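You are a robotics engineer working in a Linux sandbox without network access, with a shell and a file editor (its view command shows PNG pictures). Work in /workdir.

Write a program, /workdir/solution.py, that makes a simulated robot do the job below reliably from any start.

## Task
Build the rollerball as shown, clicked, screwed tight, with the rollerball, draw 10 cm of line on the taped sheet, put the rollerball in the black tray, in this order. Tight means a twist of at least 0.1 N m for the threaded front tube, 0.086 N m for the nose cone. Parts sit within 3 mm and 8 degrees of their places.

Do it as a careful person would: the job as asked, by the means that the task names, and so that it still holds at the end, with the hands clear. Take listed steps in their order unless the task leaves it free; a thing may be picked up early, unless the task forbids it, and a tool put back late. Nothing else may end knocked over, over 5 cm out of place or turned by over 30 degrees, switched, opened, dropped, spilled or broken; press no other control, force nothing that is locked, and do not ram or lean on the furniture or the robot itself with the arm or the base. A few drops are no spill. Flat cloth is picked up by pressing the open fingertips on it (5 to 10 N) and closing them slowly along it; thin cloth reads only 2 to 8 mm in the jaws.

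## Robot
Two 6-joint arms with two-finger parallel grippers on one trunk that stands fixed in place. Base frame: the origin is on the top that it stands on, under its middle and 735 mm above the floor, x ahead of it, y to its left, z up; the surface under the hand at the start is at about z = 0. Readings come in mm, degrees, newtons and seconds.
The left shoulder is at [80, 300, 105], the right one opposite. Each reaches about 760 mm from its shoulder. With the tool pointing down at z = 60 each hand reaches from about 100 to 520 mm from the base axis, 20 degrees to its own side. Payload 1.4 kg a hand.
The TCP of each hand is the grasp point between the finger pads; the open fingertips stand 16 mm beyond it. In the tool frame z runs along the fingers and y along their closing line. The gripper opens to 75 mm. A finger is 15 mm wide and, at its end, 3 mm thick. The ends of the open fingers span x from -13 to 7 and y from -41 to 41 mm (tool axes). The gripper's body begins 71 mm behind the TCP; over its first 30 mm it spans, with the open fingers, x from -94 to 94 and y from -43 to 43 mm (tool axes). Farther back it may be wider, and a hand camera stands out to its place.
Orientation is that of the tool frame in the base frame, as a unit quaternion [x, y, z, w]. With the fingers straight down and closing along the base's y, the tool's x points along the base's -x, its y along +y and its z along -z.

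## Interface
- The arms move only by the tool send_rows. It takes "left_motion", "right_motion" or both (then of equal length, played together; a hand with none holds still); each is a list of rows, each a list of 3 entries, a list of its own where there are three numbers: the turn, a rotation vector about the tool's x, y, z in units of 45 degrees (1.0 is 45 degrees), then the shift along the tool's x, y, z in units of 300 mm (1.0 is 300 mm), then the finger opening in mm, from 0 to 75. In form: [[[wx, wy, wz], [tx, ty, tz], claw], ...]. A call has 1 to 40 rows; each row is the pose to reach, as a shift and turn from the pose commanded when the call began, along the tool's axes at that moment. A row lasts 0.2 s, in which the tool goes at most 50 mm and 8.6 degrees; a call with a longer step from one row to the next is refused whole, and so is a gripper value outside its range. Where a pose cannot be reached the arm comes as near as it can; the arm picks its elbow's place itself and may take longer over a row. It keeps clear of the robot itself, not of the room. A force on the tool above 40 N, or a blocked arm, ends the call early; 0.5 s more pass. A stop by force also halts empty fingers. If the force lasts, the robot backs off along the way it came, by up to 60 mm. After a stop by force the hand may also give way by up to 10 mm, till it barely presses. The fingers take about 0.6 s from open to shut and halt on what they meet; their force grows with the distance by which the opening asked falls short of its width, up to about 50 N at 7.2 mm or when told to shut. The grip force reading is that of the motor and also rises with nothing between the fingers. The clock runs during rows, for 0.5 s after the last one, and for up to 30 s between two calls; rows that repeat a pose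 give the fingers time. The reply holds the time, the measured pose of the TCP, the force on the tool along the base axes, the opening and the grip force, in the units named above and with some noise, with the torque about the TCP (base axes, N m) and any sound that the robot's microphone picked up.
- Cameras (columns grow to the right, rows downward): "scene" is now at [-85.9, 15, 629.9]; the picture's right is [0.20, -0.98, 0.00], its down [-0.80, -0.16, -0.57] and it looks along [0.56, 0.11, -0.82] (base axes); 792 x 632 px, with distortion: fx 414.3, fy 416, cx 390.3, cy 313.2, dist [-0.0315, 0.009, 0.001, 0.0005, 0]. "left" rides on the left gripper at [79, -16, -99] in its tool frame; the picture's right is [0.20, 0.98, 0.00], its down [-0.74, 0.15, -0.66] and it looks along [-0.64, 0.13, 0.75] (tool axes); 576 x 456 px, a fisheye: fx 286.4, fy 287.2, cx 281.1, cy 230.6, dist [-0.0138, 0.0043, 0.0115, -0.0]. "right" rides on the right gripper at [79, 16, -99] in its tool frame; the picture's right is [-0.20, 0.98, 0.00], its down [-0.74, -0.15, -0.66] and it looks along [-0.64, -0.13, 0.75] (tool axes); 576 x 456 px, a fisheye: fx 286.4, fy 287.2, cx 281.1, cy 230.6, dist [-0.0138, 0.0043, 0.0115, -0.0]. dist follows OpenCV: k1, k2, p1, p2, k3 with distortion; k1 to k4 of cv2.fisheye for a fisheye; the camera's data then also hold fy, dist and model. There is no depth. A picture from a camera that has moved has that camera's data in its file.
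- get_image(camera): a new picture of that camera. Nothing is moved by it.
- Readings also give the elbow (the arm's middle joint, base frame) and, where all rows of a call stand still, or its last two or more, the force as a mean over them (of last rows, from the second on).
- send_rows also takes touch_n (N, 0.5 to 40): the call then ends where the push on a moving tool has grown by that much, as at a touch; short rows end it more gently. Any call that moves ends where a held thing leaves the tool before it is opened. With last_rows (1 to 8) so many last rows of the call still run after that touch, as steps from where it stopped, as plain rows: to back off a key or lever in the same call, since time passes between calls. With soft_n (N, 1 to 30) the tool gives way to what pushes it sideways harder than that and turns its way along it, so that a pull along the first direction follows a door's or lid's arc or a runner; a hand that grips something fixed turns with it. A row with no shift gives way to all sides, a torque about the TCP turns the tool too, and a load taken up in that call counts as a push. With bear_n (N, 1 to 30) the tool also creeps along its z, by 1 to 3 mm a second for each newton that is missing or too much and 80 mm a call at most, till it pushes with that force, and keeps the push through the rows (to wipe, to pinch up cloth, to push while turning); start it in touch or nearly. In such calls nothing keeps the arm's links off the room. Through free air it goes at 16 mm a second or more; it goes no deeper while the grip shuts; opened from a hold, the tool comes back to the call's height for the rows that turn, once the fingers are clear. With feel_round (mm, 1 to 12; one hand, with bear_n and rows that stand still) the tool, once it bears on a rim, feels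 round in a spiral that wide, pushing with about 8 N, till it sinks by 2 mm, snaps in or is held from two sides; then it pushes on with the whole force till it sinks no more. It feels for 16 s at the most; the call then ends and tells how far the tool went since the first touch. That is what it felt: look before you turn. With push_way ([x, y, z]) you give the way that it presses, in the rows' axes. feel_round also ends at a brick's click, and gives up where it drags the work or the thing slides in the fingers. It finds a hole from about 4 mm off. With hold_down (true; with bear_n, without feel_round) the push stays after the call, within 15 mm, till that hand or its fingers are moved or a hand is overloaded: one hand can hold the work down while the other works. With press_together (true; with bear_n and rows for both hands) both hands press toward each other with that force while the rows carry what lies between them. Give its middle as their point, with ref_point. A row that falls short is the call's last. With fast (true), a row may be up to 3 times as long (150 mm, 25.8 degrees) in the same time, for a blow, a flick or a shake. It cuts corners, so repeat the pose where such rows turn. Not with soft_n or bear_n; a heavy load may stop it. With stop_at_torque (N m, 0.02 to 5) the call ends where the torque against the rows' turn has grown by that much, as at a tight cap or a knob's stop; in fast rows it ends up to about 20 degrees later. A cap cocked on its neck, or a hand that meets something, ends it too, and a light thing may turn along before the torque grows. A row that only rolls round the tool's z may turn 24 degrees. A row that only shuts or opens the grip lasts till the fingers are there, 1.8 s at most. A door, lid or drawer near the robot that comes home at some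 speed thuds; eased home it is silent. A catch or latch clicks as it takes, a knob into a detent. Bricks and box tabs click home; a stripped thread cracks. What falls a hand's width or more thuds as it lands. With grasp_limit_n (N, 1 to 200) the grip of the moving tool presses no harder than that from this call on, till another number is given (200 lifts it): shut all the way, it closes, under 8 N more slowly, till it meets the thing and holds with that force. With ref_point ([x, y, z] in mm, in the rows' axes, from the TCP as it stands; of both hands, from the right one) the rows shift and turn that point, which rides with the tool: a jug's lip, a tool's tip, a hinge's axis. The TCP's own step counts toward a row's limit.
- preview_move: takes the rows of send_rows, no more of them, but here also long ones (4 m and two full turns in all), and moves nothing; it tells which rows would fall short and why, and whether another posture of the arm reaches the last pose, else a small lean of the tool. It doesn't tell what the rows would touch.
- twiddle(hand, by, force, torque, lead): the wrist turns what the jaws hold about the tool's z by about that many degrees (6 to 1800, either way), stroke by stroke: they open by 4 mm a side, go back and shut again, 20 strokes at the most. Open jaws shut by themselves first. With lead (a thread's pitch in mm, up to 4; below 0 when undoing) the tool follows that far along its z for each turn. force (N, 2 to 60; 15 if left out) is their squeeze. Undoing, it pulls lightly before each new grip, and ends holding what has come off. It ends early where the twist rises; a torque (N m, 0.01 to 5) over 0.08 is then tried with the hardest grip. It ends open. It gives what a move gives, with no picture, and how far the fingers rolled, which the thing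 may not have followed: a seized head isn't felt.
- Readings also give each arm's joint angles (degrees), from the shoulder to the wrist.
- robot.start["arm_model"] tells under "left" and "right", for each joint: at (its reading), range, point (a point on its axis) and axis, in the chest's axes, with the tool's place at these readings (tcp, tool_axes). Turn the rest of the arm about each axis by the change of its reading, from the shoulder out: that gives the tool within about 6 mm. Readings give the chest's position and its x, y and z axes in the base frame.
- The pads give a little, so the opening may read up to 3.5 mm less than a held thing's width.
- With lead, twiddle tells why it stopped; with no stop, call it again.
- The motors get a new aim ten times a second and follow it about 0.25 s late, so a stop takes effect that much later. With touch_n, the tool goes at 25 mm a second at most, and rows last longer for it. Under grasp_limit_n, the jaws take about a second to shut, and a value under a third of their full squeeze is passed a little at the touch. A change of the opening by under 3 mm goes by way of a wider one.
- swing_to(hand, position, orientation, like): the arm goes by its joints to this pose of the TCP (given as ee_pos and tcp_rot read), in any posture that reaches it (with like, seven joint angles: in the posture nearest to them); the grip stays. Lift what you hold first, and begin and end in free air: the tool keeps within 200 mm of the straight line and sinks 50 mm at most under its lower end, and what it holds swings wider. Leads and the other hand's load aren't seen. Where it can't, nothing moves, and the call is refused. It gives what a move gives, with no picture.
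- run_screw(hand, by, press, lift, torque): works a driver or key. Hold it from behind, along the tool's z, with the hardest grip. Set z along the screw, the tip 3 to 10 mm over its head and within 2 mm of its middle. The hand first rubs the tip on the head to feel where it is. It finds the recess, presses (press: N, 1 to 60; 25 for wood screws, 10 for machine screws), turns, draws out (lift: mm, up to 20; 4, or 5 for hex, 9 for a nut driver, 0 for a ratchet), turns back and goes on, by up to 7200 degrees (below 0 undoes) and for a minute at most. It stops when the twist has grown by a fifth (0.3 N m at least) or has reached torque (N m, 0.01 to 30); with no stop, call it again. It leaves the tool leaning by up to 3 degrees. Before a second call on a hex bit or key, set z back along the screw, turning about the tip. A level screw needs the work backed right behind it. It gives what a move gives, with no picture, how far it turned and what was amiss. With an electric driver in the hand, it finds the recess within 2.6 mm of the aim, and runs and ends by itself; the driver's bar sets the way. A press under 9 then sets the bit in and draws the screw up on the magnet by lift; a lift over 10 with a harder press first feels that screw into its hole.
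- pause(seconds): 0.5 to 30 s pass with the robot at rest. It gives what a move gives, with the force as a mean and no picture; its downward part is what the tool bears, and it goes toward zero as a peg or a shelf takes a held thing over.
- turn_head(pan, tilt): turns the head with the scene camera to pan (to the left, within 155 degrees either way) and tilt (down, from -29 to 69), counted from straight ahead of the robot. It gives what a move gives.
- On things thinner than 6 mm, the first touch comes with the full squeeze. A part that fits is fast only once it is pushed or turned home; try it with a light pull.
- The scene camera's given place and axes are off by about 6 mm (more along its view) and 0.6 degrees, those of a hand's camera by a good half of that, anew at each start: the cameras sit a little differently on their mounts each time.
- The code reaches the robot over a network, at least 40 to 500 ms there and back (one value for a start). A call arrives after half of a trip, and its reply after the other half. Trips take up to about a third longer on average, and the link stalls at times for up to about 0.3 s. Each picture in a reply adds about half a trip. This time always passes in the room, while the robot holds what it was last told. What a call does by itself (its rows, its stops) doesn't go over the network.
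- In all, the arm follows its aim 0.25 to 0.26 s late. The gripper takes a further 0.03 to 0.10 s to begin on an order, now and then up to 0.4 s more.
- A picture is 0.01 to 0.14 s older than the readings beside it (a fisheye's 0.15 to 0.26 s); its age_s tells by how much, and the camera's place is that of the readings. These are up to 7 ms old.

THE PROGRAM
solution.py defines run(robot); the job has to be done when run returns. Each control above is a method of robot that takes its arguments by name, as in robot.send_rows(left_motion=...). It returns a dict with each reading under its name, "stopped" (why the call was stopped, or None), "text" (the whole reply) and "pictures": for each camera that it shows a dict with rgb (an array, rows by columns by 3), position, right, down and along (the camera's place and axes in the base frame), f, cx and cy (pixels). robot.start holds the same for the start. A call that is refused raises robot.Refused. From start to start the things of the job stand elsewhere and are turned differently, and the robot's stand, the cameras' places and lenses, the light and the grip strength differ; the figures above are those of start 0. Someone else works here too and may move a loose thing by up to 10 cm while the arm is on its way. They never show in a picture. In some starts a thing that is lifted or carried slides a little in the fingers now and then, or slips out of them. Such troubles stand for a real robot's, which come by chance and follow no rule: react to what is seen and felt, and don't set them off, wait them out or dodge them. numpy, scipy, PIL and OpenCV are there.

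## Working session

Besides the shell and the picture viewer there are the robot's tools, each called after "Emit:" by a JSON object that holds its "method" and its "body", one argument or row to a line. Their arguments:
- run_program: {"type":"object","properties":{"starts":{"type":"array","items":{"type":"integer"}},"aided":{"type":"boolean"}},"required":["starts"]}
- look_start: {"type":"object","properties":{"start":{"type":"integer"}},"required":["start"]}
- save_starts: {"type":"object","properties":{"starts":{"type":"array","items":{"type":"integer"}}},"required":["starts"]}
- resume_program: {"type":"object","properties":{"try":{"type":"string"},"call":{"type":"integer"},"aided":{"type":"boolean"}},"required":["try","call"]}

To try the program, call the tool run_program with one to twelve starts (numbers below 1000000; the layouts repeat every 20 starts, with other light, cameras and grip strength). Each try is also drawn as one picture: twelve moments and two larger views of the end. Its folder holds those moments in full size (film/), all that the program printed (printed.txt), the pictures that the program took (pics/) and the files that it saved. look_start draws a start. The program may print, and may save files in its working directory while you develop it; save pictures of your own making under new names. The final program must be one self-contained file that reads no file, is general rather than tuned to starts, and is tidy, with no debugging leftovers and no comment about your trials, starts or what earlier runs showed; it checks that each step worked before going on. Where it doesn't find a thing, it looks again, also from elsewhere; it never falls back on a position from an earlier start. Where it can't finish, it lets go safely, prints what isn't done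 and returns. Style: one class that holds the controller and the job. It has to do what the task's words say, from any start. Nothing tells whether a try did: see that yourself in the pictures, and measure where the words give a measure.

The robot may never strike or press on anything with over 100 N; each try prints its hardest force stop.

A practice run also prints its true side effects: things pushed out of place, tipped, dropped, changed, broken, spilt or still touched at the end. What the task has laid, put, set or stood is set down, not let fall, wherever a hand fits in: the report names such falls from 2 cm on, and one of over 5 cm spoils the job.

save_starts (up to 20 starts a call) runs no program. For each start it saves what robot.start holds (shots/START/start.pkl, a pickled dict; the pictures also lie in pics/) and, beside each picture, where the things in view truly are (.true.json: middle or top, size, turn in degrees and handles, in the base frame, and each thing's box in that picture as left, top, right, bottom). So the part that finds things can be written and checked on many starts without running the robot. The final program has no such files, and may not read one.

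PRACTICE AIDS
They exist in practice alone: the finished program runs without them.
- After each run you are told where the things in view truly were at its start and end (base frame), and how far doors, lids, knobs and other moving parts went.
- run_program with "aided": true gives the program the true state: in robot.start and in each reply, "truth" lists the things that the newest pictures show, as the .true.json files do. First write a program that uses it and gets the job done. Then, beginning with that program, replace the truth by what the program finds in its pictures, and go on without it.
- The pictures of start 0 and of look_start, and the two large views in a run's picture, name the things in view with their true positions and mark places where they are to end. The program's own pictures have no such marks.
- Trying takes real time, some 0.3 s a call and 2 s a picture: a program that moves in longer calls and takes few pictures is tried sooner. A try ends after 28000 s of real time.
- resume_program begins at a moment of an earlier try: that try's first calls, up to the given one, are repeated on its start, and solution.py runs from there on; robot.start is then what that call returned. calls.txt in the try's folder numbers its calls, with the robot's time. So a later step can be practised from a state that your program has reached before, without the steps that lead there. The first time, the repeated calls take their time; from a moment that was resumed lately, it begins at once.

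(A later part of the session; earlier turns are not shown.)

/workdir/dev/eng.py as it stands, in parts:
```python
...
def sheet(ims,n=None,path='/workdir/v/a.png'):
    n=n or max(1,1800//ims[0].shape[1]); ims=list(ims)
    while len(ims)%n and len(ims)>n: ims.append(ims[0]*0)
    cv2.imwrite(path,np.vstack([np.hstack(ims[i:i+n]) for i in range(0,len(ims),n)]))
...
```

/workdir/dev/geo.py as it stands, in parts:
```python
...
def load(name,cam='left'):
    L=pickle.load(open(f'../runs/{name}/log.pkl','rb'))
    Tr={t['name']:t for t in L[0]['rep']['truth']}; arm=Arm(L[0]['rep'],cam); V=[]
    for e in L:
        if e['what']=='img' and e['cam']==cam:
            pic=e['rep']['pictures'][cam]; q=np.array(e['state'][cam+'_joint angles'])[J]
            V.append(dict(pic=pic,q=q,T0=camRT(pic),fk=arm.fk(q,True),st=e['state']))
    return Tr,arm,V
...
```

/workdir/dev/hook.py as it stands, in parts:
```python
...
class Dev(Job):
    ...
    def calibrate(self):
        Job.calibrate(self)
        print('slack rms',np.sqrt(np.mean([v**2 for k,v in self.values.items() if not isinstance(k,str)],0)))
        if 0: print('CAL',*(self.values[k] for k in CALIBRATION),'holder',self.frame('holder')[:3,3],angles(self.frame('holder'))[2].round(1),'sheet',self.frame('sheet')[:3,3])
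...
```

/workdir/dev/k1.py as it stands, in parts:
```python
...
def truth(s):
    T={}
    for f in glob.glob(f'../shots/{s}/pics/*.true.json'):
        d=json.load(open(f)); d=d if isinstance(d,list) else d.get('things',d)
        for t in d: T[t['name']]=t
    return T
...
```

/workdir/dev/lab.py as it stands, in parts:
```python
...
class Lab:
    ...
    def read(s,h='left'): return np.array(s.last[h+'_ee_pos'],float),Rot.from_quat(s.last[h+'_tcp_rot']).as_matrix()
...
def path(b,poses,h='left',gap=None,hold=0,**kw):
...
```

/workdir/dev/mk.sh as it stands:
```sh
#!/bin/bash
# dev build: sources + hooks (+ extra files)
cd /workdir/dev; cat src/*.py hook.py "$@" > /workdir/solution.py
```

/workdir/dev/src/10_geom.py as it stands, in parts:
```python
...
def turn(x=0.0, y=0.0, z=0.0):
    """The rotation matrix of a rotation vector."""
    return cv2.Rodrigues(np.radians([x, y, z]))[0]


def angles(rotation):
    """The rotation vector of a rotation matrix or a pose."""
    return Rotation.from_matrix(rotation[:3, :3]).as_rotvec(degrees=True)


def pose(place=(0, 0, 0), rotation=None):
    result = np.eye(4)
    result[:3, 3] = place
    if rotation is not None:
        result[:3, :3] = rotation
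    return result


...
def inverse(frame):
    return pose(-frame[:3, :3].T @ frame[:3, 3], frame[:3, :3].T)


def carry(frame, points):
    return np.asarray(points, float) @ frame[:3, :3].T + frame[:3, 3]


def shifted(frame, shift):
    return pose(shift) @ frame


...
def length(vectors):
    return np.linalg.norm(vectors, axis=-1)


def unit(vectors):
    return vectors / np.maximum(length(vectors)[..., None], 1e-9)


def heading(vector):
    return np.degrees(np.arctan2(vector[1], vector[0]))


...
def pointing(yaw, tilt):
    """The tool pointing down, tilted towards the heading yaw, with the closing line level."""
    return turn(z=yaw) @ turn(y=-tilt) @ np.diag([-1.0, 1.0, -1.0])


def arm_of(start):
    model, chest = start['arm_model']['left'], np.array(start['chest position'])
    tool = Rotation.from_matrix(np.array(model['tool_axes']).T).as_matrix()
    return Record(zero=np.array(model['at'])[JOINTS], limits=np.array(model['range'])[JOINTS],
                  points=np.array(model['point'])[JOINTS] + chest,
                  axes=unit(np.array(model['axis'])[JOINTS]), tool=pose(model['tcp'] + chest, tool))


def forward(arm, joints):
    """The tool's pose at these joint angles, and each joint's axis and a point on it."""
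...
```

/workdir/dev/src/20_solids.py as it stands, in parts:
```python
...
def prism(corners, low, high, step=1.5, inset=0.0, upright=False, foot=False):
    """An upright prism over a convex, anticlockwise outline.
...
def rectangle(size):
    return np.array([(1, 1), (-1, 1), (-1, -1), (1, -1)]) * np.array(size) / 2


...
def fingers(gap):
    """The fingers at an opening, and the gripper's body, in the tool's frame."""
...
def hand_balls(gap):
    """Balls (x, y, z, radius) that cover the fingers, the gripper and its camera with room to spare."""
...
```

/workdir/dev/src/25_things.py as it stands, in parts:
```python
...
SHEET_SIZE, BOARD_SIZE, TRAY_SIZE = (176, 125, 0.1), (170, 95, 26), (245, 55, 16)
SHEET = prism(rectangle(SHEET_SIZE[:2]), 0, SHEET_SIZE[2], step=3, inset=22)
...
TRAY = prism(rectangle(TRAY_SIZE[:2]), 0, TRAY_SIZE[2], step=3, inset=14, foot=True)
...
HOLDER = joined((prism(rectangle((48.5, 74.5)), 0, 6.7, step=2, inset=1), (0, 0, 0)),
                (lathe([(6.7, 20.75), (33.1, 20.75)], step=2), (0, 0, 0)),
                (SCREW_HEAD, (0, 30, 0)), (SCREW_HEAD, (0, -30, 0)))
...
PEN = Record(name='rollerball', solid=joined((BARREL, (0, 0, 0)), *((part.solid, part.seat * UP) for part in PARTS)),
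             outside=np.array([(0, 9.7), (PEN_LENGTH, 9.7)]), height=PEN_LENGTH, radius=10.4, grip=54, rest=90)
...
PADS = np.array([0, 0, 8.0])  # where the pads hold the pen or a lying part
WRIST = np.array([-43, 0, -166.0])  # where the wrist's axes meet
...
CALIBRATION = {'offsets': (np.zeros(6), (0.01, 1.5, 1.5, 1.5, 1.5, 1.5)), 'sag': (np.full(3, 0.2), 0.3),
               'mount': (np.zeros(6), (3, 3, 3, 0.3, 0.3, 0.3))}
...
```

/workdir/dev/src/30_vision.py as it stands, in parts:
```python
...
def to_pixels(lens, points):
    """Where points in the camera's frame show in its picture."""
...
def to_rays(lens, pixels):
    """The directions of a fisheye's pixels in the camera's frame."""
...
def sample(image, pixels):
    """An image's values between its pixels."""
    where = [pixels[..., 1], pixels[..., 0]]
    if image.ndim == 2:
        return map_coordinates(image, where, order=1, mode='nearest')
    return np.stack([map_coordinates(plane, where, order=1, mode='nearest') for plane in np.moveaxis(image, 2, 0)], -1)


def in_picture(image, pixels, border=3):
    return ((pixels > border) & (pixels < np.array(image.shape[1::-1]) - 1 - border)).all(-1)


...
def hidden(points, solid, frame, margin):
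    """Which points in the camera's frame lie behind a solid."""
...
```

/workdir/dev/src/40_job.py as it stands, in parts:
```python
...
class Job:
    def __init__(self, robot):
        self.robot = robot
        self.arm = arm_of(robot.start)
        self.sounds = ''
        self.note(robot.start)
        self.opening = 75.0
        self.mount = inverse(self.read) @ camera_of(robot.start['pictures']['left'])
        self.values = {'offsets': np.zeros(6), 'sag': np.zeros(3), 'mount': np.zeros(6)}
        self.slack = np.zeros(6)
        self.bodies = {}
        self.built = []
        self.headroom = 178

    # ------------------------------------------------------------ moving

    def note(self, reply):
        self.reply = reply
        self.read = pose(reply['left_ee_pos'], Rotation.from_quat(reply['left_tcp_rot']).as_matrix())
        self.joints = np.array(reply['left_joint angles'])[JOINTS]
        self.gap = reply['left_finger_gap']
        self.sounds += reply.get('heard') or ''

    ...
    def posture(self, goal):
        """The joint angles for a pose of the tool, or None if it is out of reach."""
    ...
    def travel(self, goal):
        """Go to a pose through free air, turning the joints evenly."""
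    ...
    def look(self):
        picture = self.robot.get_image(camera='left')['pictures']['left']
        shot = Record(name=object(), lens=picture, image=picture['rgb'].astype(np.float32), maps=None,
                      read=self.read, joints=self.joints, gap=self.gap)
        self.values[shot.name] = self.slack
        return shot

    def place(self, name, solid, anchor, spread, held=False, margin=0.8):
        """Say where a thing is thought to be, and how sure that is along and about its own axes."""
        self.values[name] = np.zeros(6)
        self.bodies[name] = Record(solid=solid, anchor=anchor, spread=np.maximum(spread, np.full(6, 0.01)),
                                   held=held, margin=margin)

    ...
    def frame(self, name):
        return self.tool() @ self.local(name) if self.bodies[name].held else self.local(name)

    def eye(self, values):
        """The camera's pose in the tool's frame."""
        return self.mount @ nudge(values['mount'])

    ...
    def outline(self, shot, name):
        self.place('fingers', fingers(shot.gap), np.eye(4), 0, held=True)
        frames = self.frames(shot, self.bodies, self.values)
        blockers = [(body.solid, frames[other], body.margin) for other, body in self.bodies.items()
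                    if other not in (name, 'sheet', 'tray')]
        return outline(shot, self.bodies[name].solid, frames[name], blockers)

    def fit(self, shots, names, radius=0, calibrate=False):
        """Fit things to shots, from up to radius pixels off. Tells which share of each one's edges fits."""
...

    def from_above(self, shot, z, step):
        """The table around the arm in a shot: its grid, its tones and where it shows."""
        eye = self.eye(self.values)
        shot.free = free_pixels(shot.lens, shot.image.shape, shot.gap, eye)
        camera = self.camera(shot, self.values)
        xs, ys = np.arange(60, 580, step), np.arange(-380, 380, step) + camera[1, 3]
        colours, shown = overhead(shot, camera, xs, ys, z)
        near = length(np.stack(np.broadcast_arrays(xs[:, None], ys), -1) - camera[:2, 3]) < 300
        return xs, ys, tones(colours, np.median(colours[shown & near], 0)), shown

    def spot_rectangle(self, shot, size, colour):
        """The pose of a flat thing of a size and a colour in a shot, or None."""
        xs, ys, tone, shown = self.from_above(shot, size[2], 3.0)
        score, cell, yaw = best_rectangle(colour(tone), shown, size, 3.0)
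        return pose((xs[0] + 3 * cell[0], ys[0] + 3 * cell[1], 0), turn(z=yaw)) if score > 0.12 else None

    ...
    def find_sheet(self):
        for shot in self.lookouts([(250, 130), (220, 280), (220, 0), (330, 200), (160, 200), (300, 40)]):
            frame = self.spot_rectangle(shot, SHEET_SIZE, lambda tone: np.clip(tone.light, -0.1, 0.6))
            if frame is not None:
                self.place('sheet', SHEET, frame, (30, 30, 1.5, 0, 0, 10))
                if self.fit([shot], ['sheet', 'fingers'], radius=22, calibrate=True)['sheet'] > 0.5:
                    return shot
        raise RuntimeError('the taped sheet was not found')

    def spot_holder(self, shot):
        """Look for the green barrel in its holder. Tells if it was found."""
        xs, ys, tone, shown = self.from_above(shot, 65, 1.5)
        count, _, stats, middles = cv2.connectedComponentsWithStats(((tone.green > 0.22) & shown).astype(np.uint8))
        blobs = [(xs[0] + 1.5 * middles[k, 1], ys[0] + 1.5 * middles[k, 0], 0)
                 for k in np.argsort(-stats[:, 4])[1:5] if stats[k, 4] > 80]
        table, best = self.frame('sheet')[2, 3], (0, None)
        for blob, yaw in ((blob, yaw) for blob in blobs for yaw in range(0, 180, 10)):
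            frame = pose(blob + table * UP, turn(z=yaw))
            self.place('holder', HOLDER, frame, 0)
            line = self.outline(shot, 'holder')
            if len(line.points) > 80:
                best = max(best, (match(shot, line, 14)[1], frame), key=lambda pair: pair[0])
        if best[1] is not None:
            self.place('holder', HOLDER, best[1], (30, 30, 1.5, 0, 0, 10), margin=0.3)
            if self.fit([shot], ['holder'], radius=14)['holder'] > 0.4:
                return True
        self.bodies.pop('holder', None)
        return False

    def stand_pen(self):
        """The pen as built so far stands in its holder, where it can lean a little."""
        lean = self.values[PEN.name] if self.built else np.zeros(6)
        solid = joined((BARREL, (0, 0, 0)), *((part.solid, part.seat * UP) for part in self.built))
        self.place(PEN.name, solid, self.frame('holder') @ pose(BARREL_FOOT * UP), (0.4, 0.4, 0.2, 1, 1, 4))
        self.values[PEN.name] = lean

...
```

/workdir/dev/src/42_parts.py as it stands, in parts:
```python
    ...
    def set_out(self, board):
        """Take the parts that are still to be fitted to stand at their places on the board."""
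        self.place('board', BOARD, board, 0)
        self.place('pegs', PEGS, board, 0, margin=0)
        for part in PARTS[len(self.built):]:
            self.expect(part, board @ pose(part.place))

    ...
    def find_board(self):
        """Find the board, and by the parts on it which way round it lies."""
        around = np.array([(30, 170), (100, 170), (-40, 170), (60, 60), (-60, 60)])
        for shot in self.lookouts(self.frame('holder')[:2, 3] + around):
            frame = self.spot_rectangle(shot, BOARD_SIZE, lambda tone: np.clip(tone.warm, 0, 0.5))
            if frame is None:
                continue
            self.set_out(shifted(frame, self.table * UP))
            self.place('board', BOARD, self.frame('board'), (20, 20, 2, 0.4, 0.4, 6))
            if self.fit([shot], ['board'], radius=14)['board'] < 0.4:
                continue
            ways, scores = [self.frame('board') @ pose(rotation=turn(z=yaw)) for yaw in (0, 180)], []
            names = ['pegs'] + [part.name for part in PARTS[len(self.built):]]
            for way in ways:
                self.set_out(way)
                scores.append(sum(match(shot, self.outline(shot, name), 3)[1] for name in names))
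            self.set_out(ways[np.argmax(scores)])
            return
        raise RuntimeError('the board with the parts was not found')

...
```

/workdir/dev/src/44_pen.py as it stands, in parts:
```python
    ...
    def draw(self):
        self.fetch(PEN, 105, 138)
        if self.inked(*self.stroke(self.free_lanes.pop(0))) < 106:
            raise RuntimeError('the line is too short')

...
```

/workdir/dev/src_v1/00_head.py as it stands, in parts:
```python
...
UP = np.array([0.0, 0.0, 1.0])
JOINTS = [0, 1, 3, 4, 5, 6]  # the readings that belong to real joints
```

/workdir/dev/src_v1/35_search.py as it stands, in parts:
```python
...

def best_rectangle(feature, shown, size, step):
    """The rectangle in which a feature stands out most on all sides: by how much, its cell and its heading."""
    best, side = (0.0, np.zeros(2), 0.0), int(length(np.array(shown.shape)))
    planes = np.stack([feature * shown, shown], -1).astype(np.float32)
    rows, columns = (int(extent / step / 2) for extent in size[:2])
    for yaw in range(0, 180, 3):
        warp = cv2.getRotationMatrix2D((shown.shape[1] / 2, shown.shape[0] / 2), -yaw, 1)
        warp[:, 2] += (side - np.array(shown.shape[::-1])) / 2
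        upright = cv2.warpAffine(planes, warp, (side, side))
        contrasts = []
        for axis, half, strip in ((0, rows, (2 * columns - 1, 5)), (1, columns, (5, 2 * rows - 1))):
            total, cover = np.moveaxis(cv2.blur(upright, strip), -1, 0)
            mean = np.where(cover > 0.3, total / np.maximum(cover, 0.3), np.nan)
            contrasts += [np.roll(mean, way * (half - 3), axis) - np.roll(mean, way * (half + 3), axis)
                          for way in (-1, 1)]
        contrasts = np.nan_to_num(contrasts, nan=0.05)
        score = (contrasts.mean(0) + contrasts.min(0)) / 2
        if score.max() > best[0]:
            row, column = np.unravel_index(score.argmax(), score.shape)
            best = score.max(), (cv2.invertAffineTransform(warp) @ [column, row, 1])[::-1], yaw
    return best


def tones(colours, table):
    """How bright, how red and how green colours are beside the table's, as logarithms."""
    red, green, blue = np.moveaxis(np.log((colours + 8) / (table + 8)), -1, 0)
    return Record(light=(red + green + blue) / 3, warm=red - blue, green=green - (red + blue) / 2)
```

View /workdir/v/a.png

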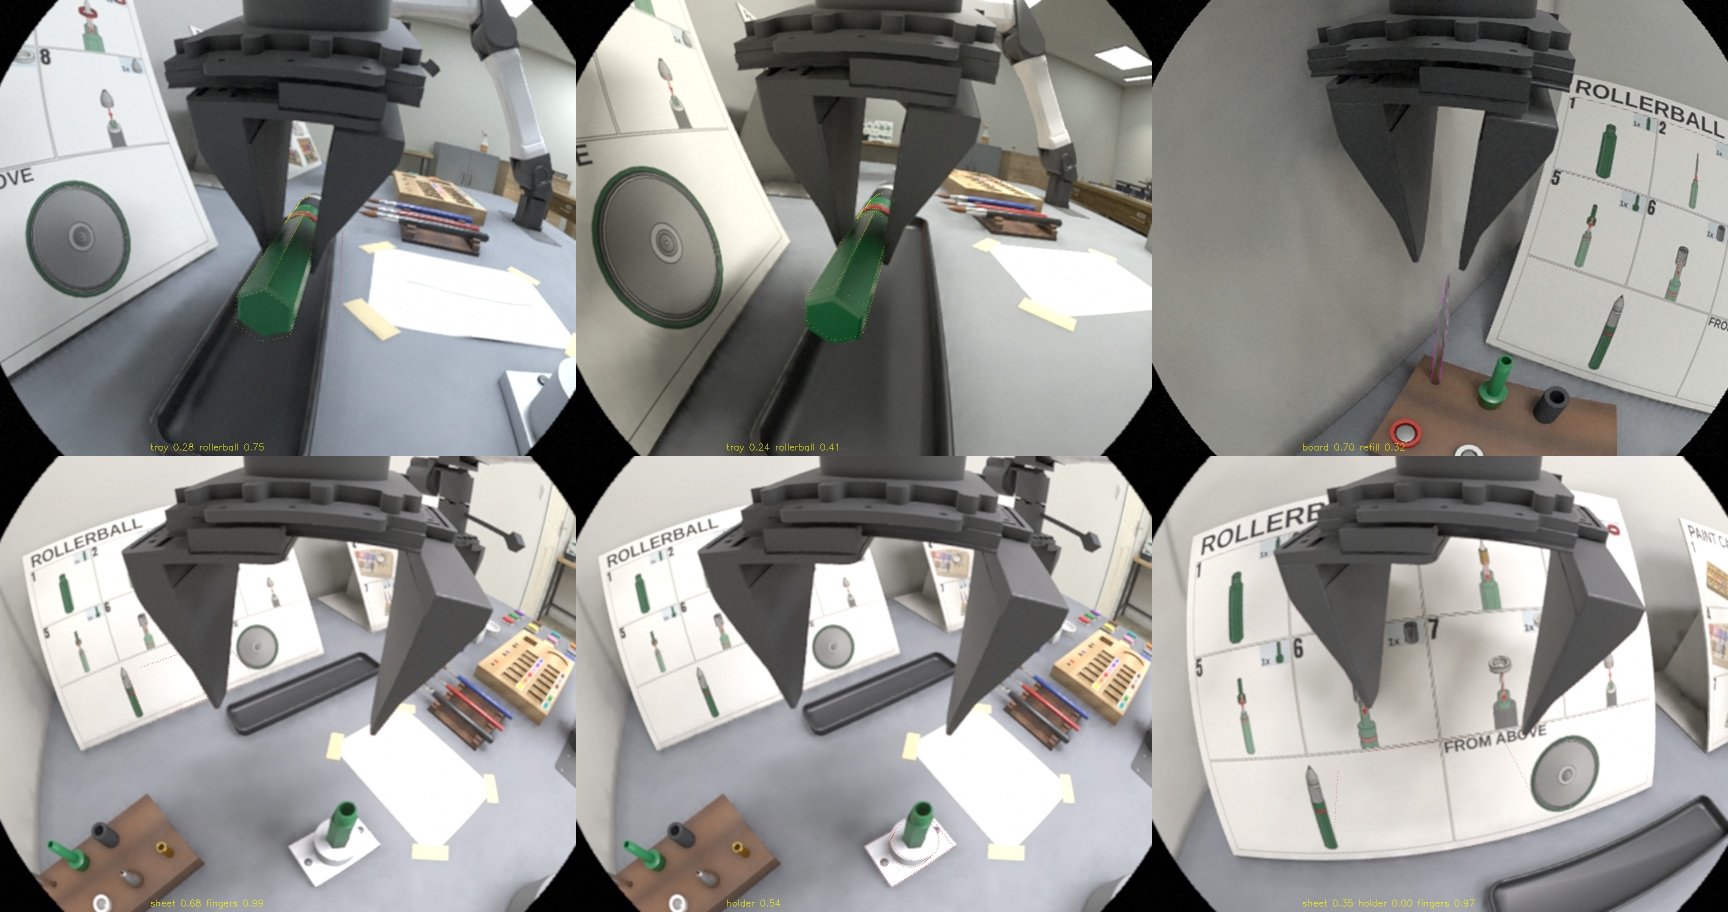

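```bash
cd /workdir/dev; cat > y7.py <<'E'
def MAIN(job):
    rng=np.random.default_rng(int(job.robot.start['pictures']['left']['rgb'].sum())); out=[]; R=job.robot.r
    job.table=0; job.opening=30.; job.travel(pose((300,300,120),pointing(0,10)))
    while len(out)<260:
        az=rng.uniform(-50,50); r=rng.uniform(130,270); z=rng.choice([10,40,90,150])+rng.uniform(0,20); t=rng.choice([-35,0,0,12,12,12,22,30,55,70]); y=rng.uniform(-100,100)*rng.choice([.5,1])
        p=job.arm.points[0]*[1,1,0]+turn(z=az)@[r,0,z]; goal=pose(p,pointing(az+y,t)); j=job.posture(goal)
        if j is None: continue
        far=shifted(goal,turn(z=az)@[70,0,0])
        if job.posture(far) is None: continue
        rows=[[(angles(s)/45).tolist(),(s[:3,3]/300).tolist(),30] for s in (inverse(job.read)@g for g in (far,goal))]
        try: txt=R.preview_move(left_motion=rows)['text']
        except R.Refused as e: txt='REF '+str(e)
        out.append((goal,j,(az,r,z,t,y),txt))
    pickle.dump(out,open('prev.pkl','wb'))
E
./mk.sh y7.py
cat > t1.py <<'E'
from eng import *
ns={}; exec(''.join(open(f).read() for f in sorted(glob.glob('src/*.py'))),ns)
L=pickle.load(open('/workdir/runs/029_start113/log.pkl','rb')); arm=arm_of(L[0][2])
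for i in (25,26,27,31):
    r=L[i][2]; T=pose(r['left_ee_pos'],Rotation.from_quat(r['left_tcp_rot']).as_matrix()); b=hand_balls(22); P=carry(T,b[:,:3]); k=(P[:,1]+b[:,3]).argmax()
    j=np.array(r['left_joint angles'])[JOINTS]; F=np.array(r['left_contact_force']); M=np.array(r['left_moment'])*1000
    print(i,T[:3,3],'yaw',round(heading(T[:3,1])-90),'ball',b[k],P[k],'J5',forward(arm,j)[2][4],'F',F,'line pt (tool)',T[:3,:3].T@(np.cross(F,M)/(F@F)),'dir',T[:3,:3].T@unit(F))
E
python3 t1.py; python3 - <<'E'
import cv2,numpy as np,glob
def last(s,k=-1): return cv2.imread(sorted(glob.glob(f'/workdir/runs/029_start{s}/fit_*'))[k])
ims=[last(102,-3),last(110,-2),last(107,-2)]
ims=[i[430:830,280:880] for i in ims]
cv2.imwrite('/workdir/v/a.png',np.hstack(ims))
E
```

```text
Traceback (most recent call last):
  File "/workdir/dev/t1.py", line 5, in <module>
    r=L[i][2]; T=pose(r['left_ee_pos'],Rotation.from_quat(r['left_tcp_rot']).as_matrix()); b=hand_balls(22); P=carry(T,b[:,:3]); k=(P[:,1]+b[:,3]).argmax()
                      ~^^^^^^^^^^^^^^^
KeyError: 'left_ee_pos'
```

Emit:
{"method": "run_program", "body": {
  "starts": [119,219],
  "aided": true
}}

```text
start 119: the program ran to its end; ended at 58 s after 261 calls; force stops 0; side effects: none; picture: runs/030_start119/film.png
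truly, at the start (base frame, mm): brass balance weight middle [177.0, 444.0, 36.0], turned -124.0 degrees; red band middle [251.0, 554.0, 29.0], turned -124.0 degrees; black grip sleeve middle [244.0, 452.0, 39.0], turned -124.0 degrees; white ring middle [226.0, 517.0, 29.0], turned -124.0 degrees; ink refill middle [294.0, 524.0, 68.0], turned -124.0 degrees; threaded front tube middle [269.0, 488.0, 52.0], turned -124.0 degrees; nose cone middle [201.0, 481.0, 39.0], turned -124.0 degrees; rollerball middle [270.0, 360.0, 54.0], turned -90.0 degrees; taped sheet middle [290.0, 225.0, 0.0], its own corners [[202.0, 287.0, 0.0], [202.0, 163.0, 0.0], [378.0, 163.0, 0.0], [378.0, 287.0, 0.0]], 100% lying open; tray top [458.0, 268.0, 4.0], turned -88.0 degrees; mixing dish middle [420.0, -210.0, 9.0], turned -90.0 degrees; pen parts board middle [235.0, 484.0, 18.0], turned -124.0 degrees; square water flask middle [420.0, -130.0, 31.0], turned -90.0 degrees; paint caddy middle [275.0, -140.0, 14.0], turned -90.0 degrees; flask cap middle [420.0, -60.0, 8.0], turned -90.0 degrees; leaflet middle [644.0, -145.0, 133.0], turned -90.0 degrees
truly, at the end (base frame, mm): brass balance weight middle [177.0, 444.0, 36.0], turned -124.0 degrees; red band middle [251.0, 554.0, 29.0], turned -124.0 degrees; black grip sleeve middle [244.0, 452.0, 39.0], turned -124.0 degrees; white ring middle [226.0, 517.0, 29.0], turned -124.0 degrees; ink refill middle [294.0, 524.0, 68.0], turned -124.0 degrees; threaded front tube middle [269.0, 488.0, 52.0], turned -124.0 degrees; nose cone middle [201.0, 481.0, 39.0], turned -124.0 degrees; rollerball middle [270.0, 360.0, 54.0], turned -90.0 degrees; taped sheet middle [290.0, 225.0, 0.0], its own corners [[202.0, 287.0, 0.0],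 [202.0, 163.0, 0.0], [378.0, 163.0, 0.0], [378.0, 287.0, 0.0]], 100% lying open; tray top [458.0, 268.0, 4.0], turned -88.0 degrees; mixing dish middle [420.0, -210.0, 9.0], turned -90.0 degrees; square water flask middle [420.0, -130.0, 31.0], turned -90.0 degrees; black tray middle [458.0, 268.0, 8.0], turned -88.0 degrees; thick black brush middle [323.0, 120.0, 19.0], turned -90.0 degrees; pen parts board middle [235.0, 484.0, 18.0], turned -124.0 degrees; paint caddy middle [275.0, -140.0, 14.0], turned -90.0 degrees
calls 2 pics 0 t 2.9 cpu 4 real 124

start 219: the program ran to its end; ended at 43 s after 261 calls; force stops 0; side effects: none; picture: runs/030_start219/film.png
truly, at the start (base frame, mm): brass balance weight middle [177.0, 444.0, 36.0], turned -124.0 degrees; red band middle [251.0, 554.0, 29.0], turned -124.0 degrees; black grip sleeve middle [244.0, 452.0, 39.0], turned -124.0 degrees; white ring middle [226.0, 517.0, 29.0], turned -124.0 degrees; ink refill middle [294.0, 524.0, 68.0], turned -124.0 degrees; threaded front tube middle [269.0, 488.0, 52.0], turned -124.0 degrees; nose cone middle [201.0, 481.0, 39.0], turned -124.0 degrees; rollerball middle [270.0, 360.0, 54.0], turned -90.0 degrees; taped sheet middle [290.0, 225.0, 0.0], its own corners [[202.0, 287.0, 0.0], [202.0, 163.0, 0.0], [378.0, 163.0, 0.0], [378.0, 287.0, 0.0]], 100% lying open; tray top [458.0, 268.0, 4.0], turned -88.0 degrees; mixing dish middle [420.0, -210.0, 9.0], turned -90.0 degrees; pen parts board middle [235.0, 484.0, 18.0], turned -124.0 degrees; square water flask middle [420.0, -130.0, 31.0], turned -90.0 degrees; paint caddy middle [275.0, -140.0, 14.0], turned -90.0 degrees; flask cap middle [420.0, -60.0, 8.0], turned -90.0 degrees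; leaflet middle [644.0, -145.0, 133.0], turned -90.0 degrees
truly, at the end (base frame, mm): brass balance weight middle [177.0, 444.0, 36.0], turned -124.0 degrees; red band middle [251.0, 554.0, 29.0], turned -124.0 degrees; black grip sleeve middle [244.0, 452.0, 39.0], turned -124.0 degrees; white ring middle [226.0, 517.0, 29.0], turned -124.0 degrees; ink refill middle [294.0, 524.0, 68.0], turned -124.0 degrees; threaded front tube middle [269.0, 488.0, 52.0], turned -124.0 degrees; nose cone middle [201.0, 481.0, 39.0], turned -124.0 degrees; rollerball middle [270.0, 360.0, 54.0], turned -90.0 degrees; taped sheet middle [290.0, 225.0, 0.0], its own corners [[202.0, 287.0, 0.0], [202.0, 163.0, 0.0], [378.0, 163.0, 0.0], [378.0, 287.0, 0.0]], 100% lying open; tray top [458.0, 268.0, 4.0], turned -88.0 degrees; mixing dish middle [420.0, -210.0, 9.0], turned -90.0 degrees; square water flask middle [420.0, -130.0, 31.0], turned -90.0 degrees; black tray middle [458.0, 268.0, 8.0], turned -88.0 degrees; thick black brush middle [323.0, 120.0, 19.0], turned -90.0 degrees; pen parts board middle [235.0, 484.0, 18.0], turned -124.0 degrees; paint caddy middle [275.0, -140.0, 14.0], turned -90.0 degrees
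calls 2 pics 0 t 2.9 cpu 4 real 104
```

```bash
cd /workdir/dev; sed -i 's/(25,26,27,31)/(26,27,31)/' t1.py; python3 t1.py; cat > t2.py <<'E'
from eng import *
import collections,re
D=sum((pickle.load(open(f,'rb')) for f in glob.glob('/workdir/runs/030_*/prev.pkl')),[])
arm=arm_of(pickle.load(open('/workdir/runs/030_start119/log.pkl','rb'))[0][2]); print(arm.points[:3])
print(collections.Counter(re.sub(r'[-\d.]{2,}','#',d[3])[:150] for d in D).most_common(3))
ok=np.array(['every row is in reach' in d[3] for d in D]); body=np.array(["robot's body" in d[3] for d in D]); print(len(D),ok.sum(),body.sum())
def segd(P,a,b):
    t=np.clip((P-a)@(b-a)/((b-a)@(b-a)),0,1); return length(P-a-t[:,None]*(b-a))
X=[]
for g,j,p,t in D:
    b=hand_balls(30); P=carry(g,b[:,:3]); pts=forward(arm,j)[2]; ax=forward(arm,j)[1]; J=arm.points[0]*[1,1,0]
    cam=carry(g,[(79,-16,-99)]); 
    X.append([segd(cam,J,J+105*UP)[0],length(cam[0]-pts[1]),segd(cam,pts[1],pts[2])[0],(segd(P,J,J+105*UP)-b[:,3]).min(),length(carry(g,WRIST)[:2]-J[:2]),segd(carry(g,[WRIST]),pts[1],pts[2])[0],j[1],j[2],j[3],j[4],*p[1:]])
X=np.array(X); use=ok|body
for k,n in enumerate('camcol camsh camarm ballcol wristr wristarm j2 j3 j4 j5'.split()): print(n,'bad',np.percentile(X[body,k],[0,50,80,90,100]).round(),'ok',np.percentile(X[ok,k],[0,2,10,100]).round())
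pickle.dump((X,ok,body),open('/tmp/X.pkl','wb'))
E
python3 t2.py
```

```text
26 [348.1 391.1 189.9] yaw 29 ball [-79.  28. -86.  20.] [376.36 437.06 297.19] J5 [374.01 394.26 373.8 ] F [-4.7 -8.2  1.8] line pt (tool) [-47.75   0.21 -76.94] dir [ 0.73 -0.51 -0.45]
27 [352.9 393.6 157.5] yaw 27 ball [-79.  28. -86.  20.] [377.41 439.52 265.72] J5 [369.7  398.89 342.75] F [ -2.6 -15.6   9.4] line pt (tool) [-84.45  23.65 -63.98] dir [ 0.3  -0.7  -0.65]
31 [352.1 397.  154.1] yaw 29 ball [-79.  28. -86.  20.] [377.35 442.12 262.49] J5 [373.39 398.86 338.7 ] F [ -2.3 -30.6  10.8] line pt (tool) [-86.87   6.32 -74.15] dir [ 0.37 -0.79 -0.5 ]
[[ 60.  300.   64.2]
 [ 69.  317.9 105.1]
 [ 75.5 330.9 368.7]]
[('every row is in reach', 493), ("left hand would fall short: row 2 (row 2: the arm would meet the robot's body; short by # mm and # degrees; no clear posture reaches the last pose fro", 27)]
520 493 27
camcol bad [25. 64. 77. 84. 96.] ok [ 72.  85. 102. 312.]
camsh bad [ 27.  55.  65.  67. 121.] ok [ 65.  71.  87. 294.]
camarm bad [ 27.  52.  60.  66. 121.] ok [ 61.  70.  82. 284.]
ballcol bad [ 2. 41. 52. 60. 62.] ok [ 42.  60.  76. 247.]
wristr bad [ 40. 124. 150. 160. 183.] ok [ 74. 103. 137. 311.]
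wristarm bad [ 75. 159. 181. 185. 189.] ok [ 86. 117. 155. 264.]
j2 bad [-83. -42. -30. -26. -19.] ok [-71. -54. -35.  25.]
j3 bad [136. 149. 155. 155. 165.] ok [ 93. 101. 109. 173.]
j4 bad [37. 49. 55. 61. 64.] ok [-25.   2.  34.  86.]
j5 bad [ 32.  86.  92.  96. 145.] ok [ 21.  41.  70. 160.]
```

View /workdir/v/a.png

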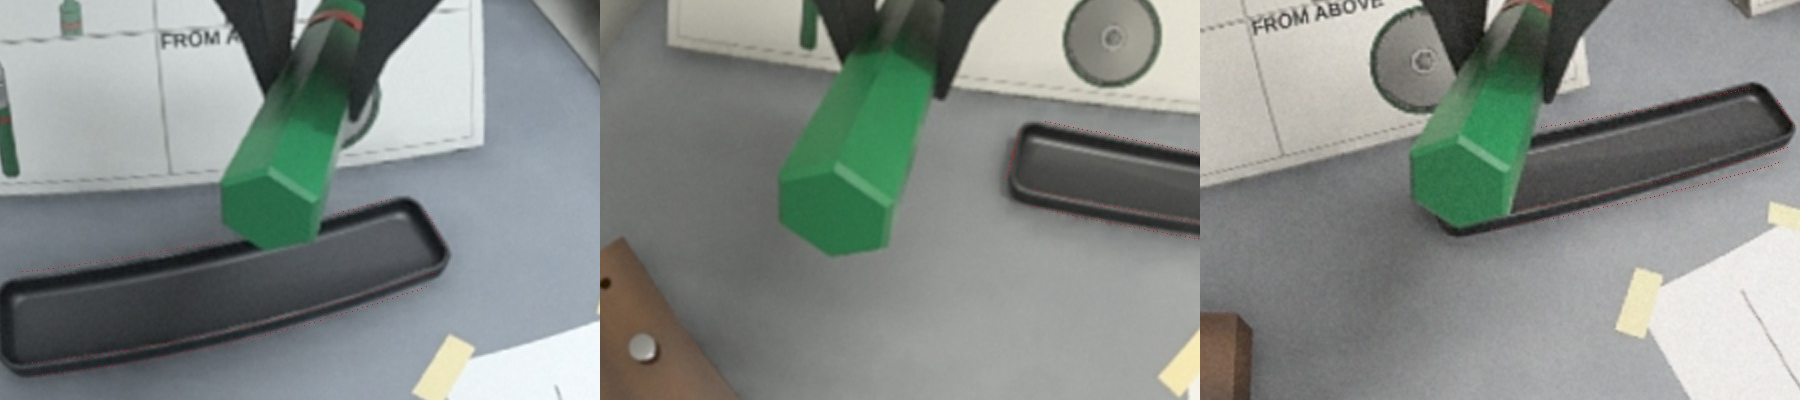

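```bash
cd /workdir/dev; python3 - <<'E'
import pickle,numpy as np,glob
X,ok,body=pickle.load(open('/tmp/X.pkl','rb'))
rest=body&(X[:,2]>68); print(X[rest][:,[2,4,5,6,7,8,9,10,11,12,13]].round())
print('ok with wristr<118',np.sort(X[ok&(X[:,4]<118),4]).round(),'ok camarm<74',(ok&(X[:,2]<74)).sum())
from k1 import truth
print([(s,truth(s)['tray']['size'],truth(s).get('black tray',{}).get('size')) for s in range(0,20,2)])
print([(truth(s)['pen parts board']['size']) for s in range(0,20,4)])
for d in sorted(glob.glob('/workdir/runs/029_*')):
    L=pickle.load(open(d+'/log.pkl','rb'))
    print(d[-3:],[(i,*np.int32(r['left_contact_force']).tolist()) for i,(n,kw,r) in enumerate(L) if n=='send_rows' and len(kw)==1 and len(kw['left_motion'])!=2+9 and np.linalg.norm(r['left_contact_force'])>11 and r['left_finger_gap']>20.5][:7])
E
```

```text
[[121.  80.  75. -47. 165.  56. 145. 142.  19.  55.  34.]
 [ 80. 131. 136. -37. 155.  42.  67. 164.  18.  30. -38.]]
ok with wristr<118 [ 74.  74.  84.  88.  92.  97.  98.  99. 101. 101. 103. 107. 107. 110.
 111. 112. 112. 113. 113. 116. 116. 117. 117.] ok camarm<74 23
[(0, [239.0, 49.0], None), (2, [239.0, 49.0], [245.0, 55.0, 16.0]), (4, [239.0, 49.0], [245.0, 55.0, 16.0]), (6, [239.0, 49.0], None), (8, [239.0, 49.0], None), (10, [239.0, 49.0], [245.0, 55.0, 16.0]), (12, [239.0, 49.0], None), (14, [239.0, 49.0], None), (16, [239.0, 49.0], None), (18, [239.0, 49.0], [245.0, 55.0, 16.0])]
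[[170.0, 95.0, 36.0], [170.0, 95.0, 36.0], [170.0, 95.0, 36.0], [170.0, 95.0, 36.0], [170.0, 95.0, 36.0]]
100 []
101 []
102 [(81, 1, 0, 11)]
104 [(225, 0, 0, 15)]
105 []
107 []
110 []
112 [(92, 0, 0, 18)]
113 [(27, -2, -15, 9), (35, -1, -16, -10)]
116 [(82, 0, -1, 12), (83, -2, -1, 13), (84, -3, -2, 20), (85, -2, -1, 18), (86, -2, -3, 24)]
118 [(93, 0, 0, 20)]
119 []
```

```bash
cd /workdir/dev; cat > off.py <<'E'
"""offline access to logged runs: job_of(run) is calibrated from the log; shot_of(job,i) is the picture of call i"""
import glob,pickle,os,sys,numpy as np
exec(compile(''.join(open(f).read() for f in sorted(glob.glob('/workdir/dev/src/*.py'))),'src','exec'))
from eng import draw,sheet
np.set_printoptions(precision=2,suppress=True,linewidth=200)
def log_of(run): return pickle.load(open(glob.glob(f'/workdir/runs/{run}')[0]+'/log.pkl','rb'))
class Off(Job):
    def __init__(s,L):
        s.L=L; s.i=0; Job.__init__(s,Record(start=L[0][2],get_image=lambda camera:s.L[s.i][2]))
    def goto(s,i):
        s.i=i; j=i
        while s.L[j][0]=='get_image': j-=1
        s.note(s.L[j][2]); return Job.look(s)
    def look(s):
        i=s.i+1
        while s.L[i][0]!='get_image': i+=1
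        return s.goto(i)
    def travel(s,*a): pass
    rise=travel
    def pics(s): return [i for i,e in enumerate(s.L) if e[0]=='get_image' and e[1].get('camera')=='left']
    def truth(s,name,i=None):
        for e in s.L[(i or s.i)::-1]:
            for t in e[2].get('truth',[]):
                if name in t['name']: return t
def job_of(run):
    job=Off(log_of(run)); c=f'/tmp/cal_{run}.pkl'
    if not os.path.exists(c):
        job.calibrate(); pickle.dump(({k:job.values[k] for k in CALIBRATION},job.frame('holder'),job.frame('sheet')),open(c,'wb'))
    v,h,s=pickle.load(open(c,'rb')); job.values.update(v); job.slack=np.zeros(6); job.place('sheet',SHEET,s,0); job.place('holder',HOLDER,h,0,margin=.3); job.stand_pen(); job.table=h[2,3]
    return job
E
cat > t3.py <<'E'
from off import *
for d in sorted(glob.glob('/workdir/runs/029_*')+glob.glob('/workdir/runs/027_*')):
    if not os.path.exists(d+'/log.pkl'): continue
    job=Off(log_of(os.path.basename(d))); shot=job.look(); xs,ys,tone,shown=job.from_above(shot,0,3.); c=job.truth('taped')['centre']
    out=[]
    for sh in (shown,shown&(np.hypot(xs[:,None]-c[0],ys-c[1])<150),shown&(np.hypot(xs[:,None]-c[0],ys-c[1])>110)):
        s,cell,yaw=best_rectangle(np.clip(tone.light,-.1,.6),sh,SHEET_SIZE,3.); out+= [round(s,2),(np.array([xs[0],ys[0]])+3*cell-c[:2]).round()]
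    print(d[-9:],*out)
    if d.endswith('112'): cv2.imwrite('/workdir/v/a.png',cv2.resize(np.hstack([np.clip(128+250*t,0,255)*shown for t in(tone.light,tone.warm)])[::-1,::-1],None,fx=2,fy=2))
E
python3 t3.py
```

```text
27_start0 0.31 [ 12. -17.] 0.31 [ 12. -17.] 0.14 [ 18. -42.]
27_start1 0.32 [-12.   4.] 0.32 [-12.   4.] 0.15 [302. 238.]
7_start10 0.2 [-4. -2.] 0.2 [-4. -2.] 0.12 [298. 232.]
7_start19 0.23 [-7. -7.] 0.23 [-7. -7.] 0.17 [   6. -310.]
27_start2 0.35 [-4. 30.] 0.35 [-4. 30.] 0.14 [297. 233.]
27_start3 0.25 [  3. -21.] 0.25 [  3. -21.] 0.13 [322. 169.]
27_start4 0.25 [-6. -8.] 0.25 [-6. -8.] 0.12 [310. -38.]
27_start7 0.25 [-2. -4.] 0.25 [-2. -4.] 0.13 [-71. 107.]
_start100 0.23 [ 11. -15.] 0.23 [ 11. -15.] 0.13 [ 20. -43.]
_start101 0.31 [-8.  6.] 0.31 [-8.  6.] 0.15 [308. 238.]
_start102 0.29 [-10.  26.] 0.29 [-10.  26.] 0.14 [ 252. -228.]
_start104 0.27 [ -4. -11.] 0.27 [ -4. -11.] 0.12 [313. -39.]
_start105 0.26 [ 12. -21.] 0.26 [ 12. -21.] 0.13 [307.   1.]
_start107 0.26 [  2. -14.] 0.26 [  2. -14.] 0.12 [313. 219.]
_start110 0.17 [2. 0.] 0.17 [2. 0.] 0.09 [312. 241.]
_start112 0.2 [294. 175.] 0.19 [-10. -14.] 0.2 [294. 175.]
_start113 0.29 [ 8. 21.] 0.29 [ 8. 21.] 0.14 [281. 442.]
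_start116 0.33 [ 0. -5.] 0.33 [ 0. -5.] 0.17 [270. 143.]
_start118 0.29 [-8. 15.] 0.29 [-8. 15.] 0.14 [ -16. -296.]
_start119 0.23 [-7. -5.] 0.23 [-7. -5.] 0.12 [ -13. -323.][ WARN:0@17.148] global loadsave.cpp:1063 imwrite_ Unsupported depth image for selected encoder is fallbacked to CV_8U.
```

```bash
cd /workdir/dev; python3 - <<'E'
def sub(f,a,b):
    s=open(f).read(); assert a in s,(f,a); open(f,'w').write(s.replace(a,b,1))
f='src/35_search.py'
sub(f,'''def best_rectangle(feature, shown, size, step):
    """The rectangle in which a feature stands out most on all sides: by how much, its cell and its heading."""''','''def best_rectangle(feature, shown, allowed, size, step):
    """The rectangle, with its middle in an allowed cell, in which a feature stands out most on all sides.

    Tells by how much it stands out, its cell and its heading.
    """''')
sub(f,"score = (contrasts.mean(0) + contrasts.min(0)) / 2","score = (contrasts.mean(0) + contrasts.min(0)) / 2 * cv2.warpAffine(allowed.astype(np.uint8), warp, (side, side))")
f='src/40_job.py'
sub(f,'''    def spot_rectangle(self, shot, size, colour):
        """The pose of a flat thing of a size and a colour in a shot, or None."""
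        xs, ys, tone, shown = self.from_above(shot, size[2], 3.0)
        score, cell, yaw = best_rectangle(colour(tone), shown, size, 3.0)
        return pose((xs[0] + 3 * cell[0], ys[0] + 3 * cell[1], 0), turn(z=yaw)) if score > 0.12 else None''','''    def spot_rectangle(self, shot, size, colour, reach):
        """The pose of a flat thing of a size and a colour, within reach of the arm's foot, or None."""
        grid, tone, shown = self.from_above(shot, size[2], 3.0)
        allowed = length(grid[..., :2] - self.arm.points[0, :2]) < reach
        score, cell, yaw = best_rectangle(colour(tone), shown, allowed, size, 3.0)
        return pose((*grid[0, 0, :2] + 3 * cell, self.table), turn(z=yaw)) if score > 0.1 else None''')
s=open(f).read(); a=s.index('    def from_above('); b=s.index('    def spot_rectangle')
s=s[:a]+'''    def from_above(self, shot, height, step):
        """A level grid at a height over the table, its tones in a shot and where the shot shows it."""
        camera = self.camera(shot, self.values)
        xs, ys = np.arange(60, 600, step), np.arange(-380, 380, step) + camera[1, 3]
        grid = np.stack(np.broadcast_arrays(xs[:, None], ys, self.table + height), -1)
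        pixels = to_pixels(shot.lens, carry(inverse(camera), grid))
        shown = in_picture(shot.image, pixels) & (sample(self.free_view(shot), pixels / 4) > 0.99)
        colours = sample(shot.image, pixels)
        table = np.median(colours[shown & (length(grid[..., :2] - camera[:2, 3]) < 300)], 0)
        return grid, tones(colours, table), shown

    def free_view(self, shot):
        """Where a shot, at a quarter of its size, shows neither the hand, nor its load, nor the lens's dark rim."""
        rows, columns = shot.image.shape[:2]
        rays = to_rays(shot.lens, np.moveaxis(np.mgrid[:rows:4, :columns:4][::-1], 0, -1))
        free = rays[..., 2] > 0.5
        for name, frame in self.frames(shot, self.bodies, self.values).items():
            if self.bodies[name].held:
                free[free] = ~hidden(400 * rays[free], self.bodies[name].solid, frame, 1.5)
        return free.astype(np.float32)

'''+s[b:]
open(f,'w').write(s)
sub(f,'''        self.values[shot.name] = self.slack
        return shot''','''        self.values[shot.name] = self.slack
        self.place('fingers', fingers(shot.gap), np.eye(4), 0, held=True)
        return shot''')
sub(f,'''        self.place('fingers', fingers(shot.gap), np.eye(4), 0, held=True)
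        frames = self.frames(shot, self.bodies''','''        self.bodies['fingers'].solid = fingers(shot.gap)
        frames = self.frames(shot, self.bodies''')
sub(f,"        self.headroom = 178\n","        self.headroom = 178\n        self.table = 0.0\n")
sub(f,"lambda tone: np.clip(tone.light, -0.1, 0.6))","lambda tone: np.clip(tone.light, -0.1, 0.6), 450)")
sub(f,"xs, ys, tone, shown = self.from_above(shot, 65, 1.5)","grid, tone, shown = self.from_above(shot, 65, 1.5)")
sub(f,"blobs = [(xs[0] + 1.5 * middles[k, 1], ys[0] + 1.5 * middles[k, 0], 0)\n                 for k","blobs = [(*grid[0, 0, :2] + 1.5 * middles[k, ::-1], 0)\n                 for k")
s=open('src/35_search.py').read(); s=s[s.index('def best_rectangle'):]; open('src/35_search.py','w').write(s)
sub('src/42_parts.py',"np.clip(tone.warm, 0, 0.5))","np.clip(tone.warm, 0, 0.5), 480)")
sub('src/42_parts.py',"self.set_out(shifted(frame, self.table * UP))","self.set_out(frame)")
E
cat > t4.py <<'E'
from off import *
ims=[]
for run in sys.argv[1:]:
    job=job_of(run); job.bodies.pop('rollerball')
    P=[i for i in job.pics() if i>330 and job.L[i][2]['pictures']['left']['position'][2]>250]
    for i in P[:3]:
        shot=job.goto(i); t=job.truth('tray'); c=np.array(t.get('top',t.get('centre'))[:2]); job.place(PEN.name,PEN.solid,pose(PADS,turn(y=300))@pose(-54*UP),0,held=True,margin=2)
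        def err(f): 
            e=turn(z=-t['yaw'])@np.r_[f[:2,3]-c,0]; return f"{e[0]:5.1f}{e[1]:5.1f}{(heading(f[:3,0])-t['yaw']+90)%180-90:5.1f} |"
        out=[]
        f=job.spot_rectangle(shot,(245,55,12),lambda tone:np.clip(-tone.light,0,.8),560)
        if f is None: print(run,i,None); continue
        out.append(err(f))
        for size,z in (((245,55),16),((243,52),12),((241,50),10)):
            job.place('tray',prism(rectangle(size),0,z,step=3,inset=14),f,(4,4,.3,.1,.1,2)); sh=job.fit([shot],['tray'],radius=3)['tray']; out+=[f'{sh:.2f}',err(job.frame('tray'))]
        print(run[-3:],i,*out)
        job.place('tray',TRAY,pose((*c,0),turn(z=t['yaw'])),0); o=job.outline(shot,'tray').pixels
        if i==P[0]: ims.append(draw(shot,[(o,(0,0,255))],o.mean(0),(220,90),4))
sheet(ims[:4],2)
E
(python3 t4.py 029_start110 029_start104 > /tmp/o1 & sleep 30; python3 t4.py 029_start101 029_start102 029_start107 027_start3; wait; cat /tmp/o1)
```

```text
101 364  -3.9  5.7 -2.0 | 0.99  -5.2  1.0 -1.8 | 0.84  -1.8 10.0 -2.1 | 0.95  -1.8  6.5 -1.6 |
102 381   3.8 14.6 -2.0 | 0.86   4.6  6.1 -1.5 | 0.92   2.7 12.7 -1.5 | 0.73   1.2 11.4 -2.6 |
107 367   0.3 -7.5  0.0 | 0.99 -13.4-18.4 -1.5 | 0.92   0.3 -9.3 -1.6 | 0.99 -10.0-15.3 -1.7 |
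rt3 378  -9.0 -6.5  2.0 | 0.84 -12.4-14.4  1.6 | 0.90  -7.2 -7.9  1.5 | 0.83  -8.7 -8.1  2.2 |
110 382  -6.6 -0.3  4.0 | 0.58  -8.7  0.8  3.1 | 0.99  -1.1  6.6  2.1 | 1.00 -13.2 -2.0  1.9 |
110 384  -6.5  0.4  1.0 | 0.88  -7.7  4.4  1.8 | 0.98  -2.9  4.2  2.2 | 0.98  -3.7 -2.3  2.0 |
110 386  -9.6  7.2  1.0 | 0.99  -9.1 11.2  1.8 | 0.94  -9.6  7.2  1.9 | 0.94 -11.0 -1.0  1.9 |
104 373  -6.2 -2.3  2.0 | 0.45  -7.7 -0.1  1.6 | 0.47  -6.8 -5.9  3.4 | 0.45  -6.1 -5.6  3.2 |
104 375  -5.8 -4.9 -1.0 | 0.93  -5.4 -7.7  0.6 | 0.44  -4.8 -5.1 -0.9 | 0.61  -3.9 -7.5 -0.1 |
```

```bash
cd /workdir/dev; cat >> off.py <<'E'
def to_mine(job):
    """takes true places to the calibrated frame"""
    B=[t for t in job.L[0][2]['truth'] if t['name']=='rollerball'] or [job.truth('rollerball',20)]; B=np.r_[B[0]['centre'][:2],0]; h=job.frame('holder'); S=job.frame('sheet')
    return pose(h[:3,3],turn(z=(heading(S[:3,0])+90)%180-90))@pose(-B)
E
python3 - <<'E'
s=open('/workdir/dev/t4.py').read()
s=s.replace("c=np.array(t.get('top',t.get('centre'))[:2]);","M=to_mine(job); c=carry(M,t.get('top',t.get('centre')))[:2]; t=dict(yaw=t['yaw']+heading(M[:3,0]));").replace("job.place('tray',TRAY,pose((*c,0)","job.place('tray',TRAY,pose((*c,job.table)")
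open('/workdir/dev/t4.py','w').write(s)
E
python3 t4.py 029_start110 029_start101 029_start102 029_start107 029_start104 027_start3
```

```text
110 382   6.7 -4.2  1.9 | 0.58   4.7 -3.0  1.0 | 0.99  12.5  2.5 -0.1 | 1.00   0.1 -5.6 -0.2 |
110 384   6.9 -3.4 -1.1 | 0.88   5.8  0.6 -0.3 | 0.98  10.7  0.2  0.1 | 0.98   9.6 -6.2 -0.1 |
110 386   4.1  3.4 -1.1 | 0.99   4.7  7.4 -0.3 | 0.94   4.1  3.4 -0.2 | 0.94   2.3 -4.7 -0.2 |
101 364  -9.7  0.4 -0.2 | 0.99 -10.9 -4.4  0.1 | 0.84  -7.7  4.7 -0.2 | 0.95  -7.7  1.2  0.2 |
102 381  -4.1 -1.7 -0.6 | 0.86  -3.2-10.2 -0.1 | 0.92  -5.2 -3.6 -0.1 | 0.73  -6.7 -5.0 -1.2 |
107 367  -4.6 -5.2  1.0 | 0.99 -18.1-16.3 -0.5 | 0.92  -4.6 -7.0 -0.6 | 0.99 -14.7-13.2 -0.7 |
104 373  -0.1 -2.6  1.5 | 0.45  -1.6 -0.4  1.2 | 0.47  -0.7 -6.2  2.9 | 0.45   0.0 -5.9  2.7 |
104 375   0.3 -5.2 -1.5 | 0.93   0.7 -8.0  0.1 | 0.44   1.3 -5.4 -1.3 | 0.61   2.2 -7.8 -0.5 |
rt3 378  -1.2 -3.6  0.5 | 0.84  -4.7-11.4  0.1 | 0.90   0.6 -5.0  0.0 | 0.83  -0.9 -5.2  0.7 |
```

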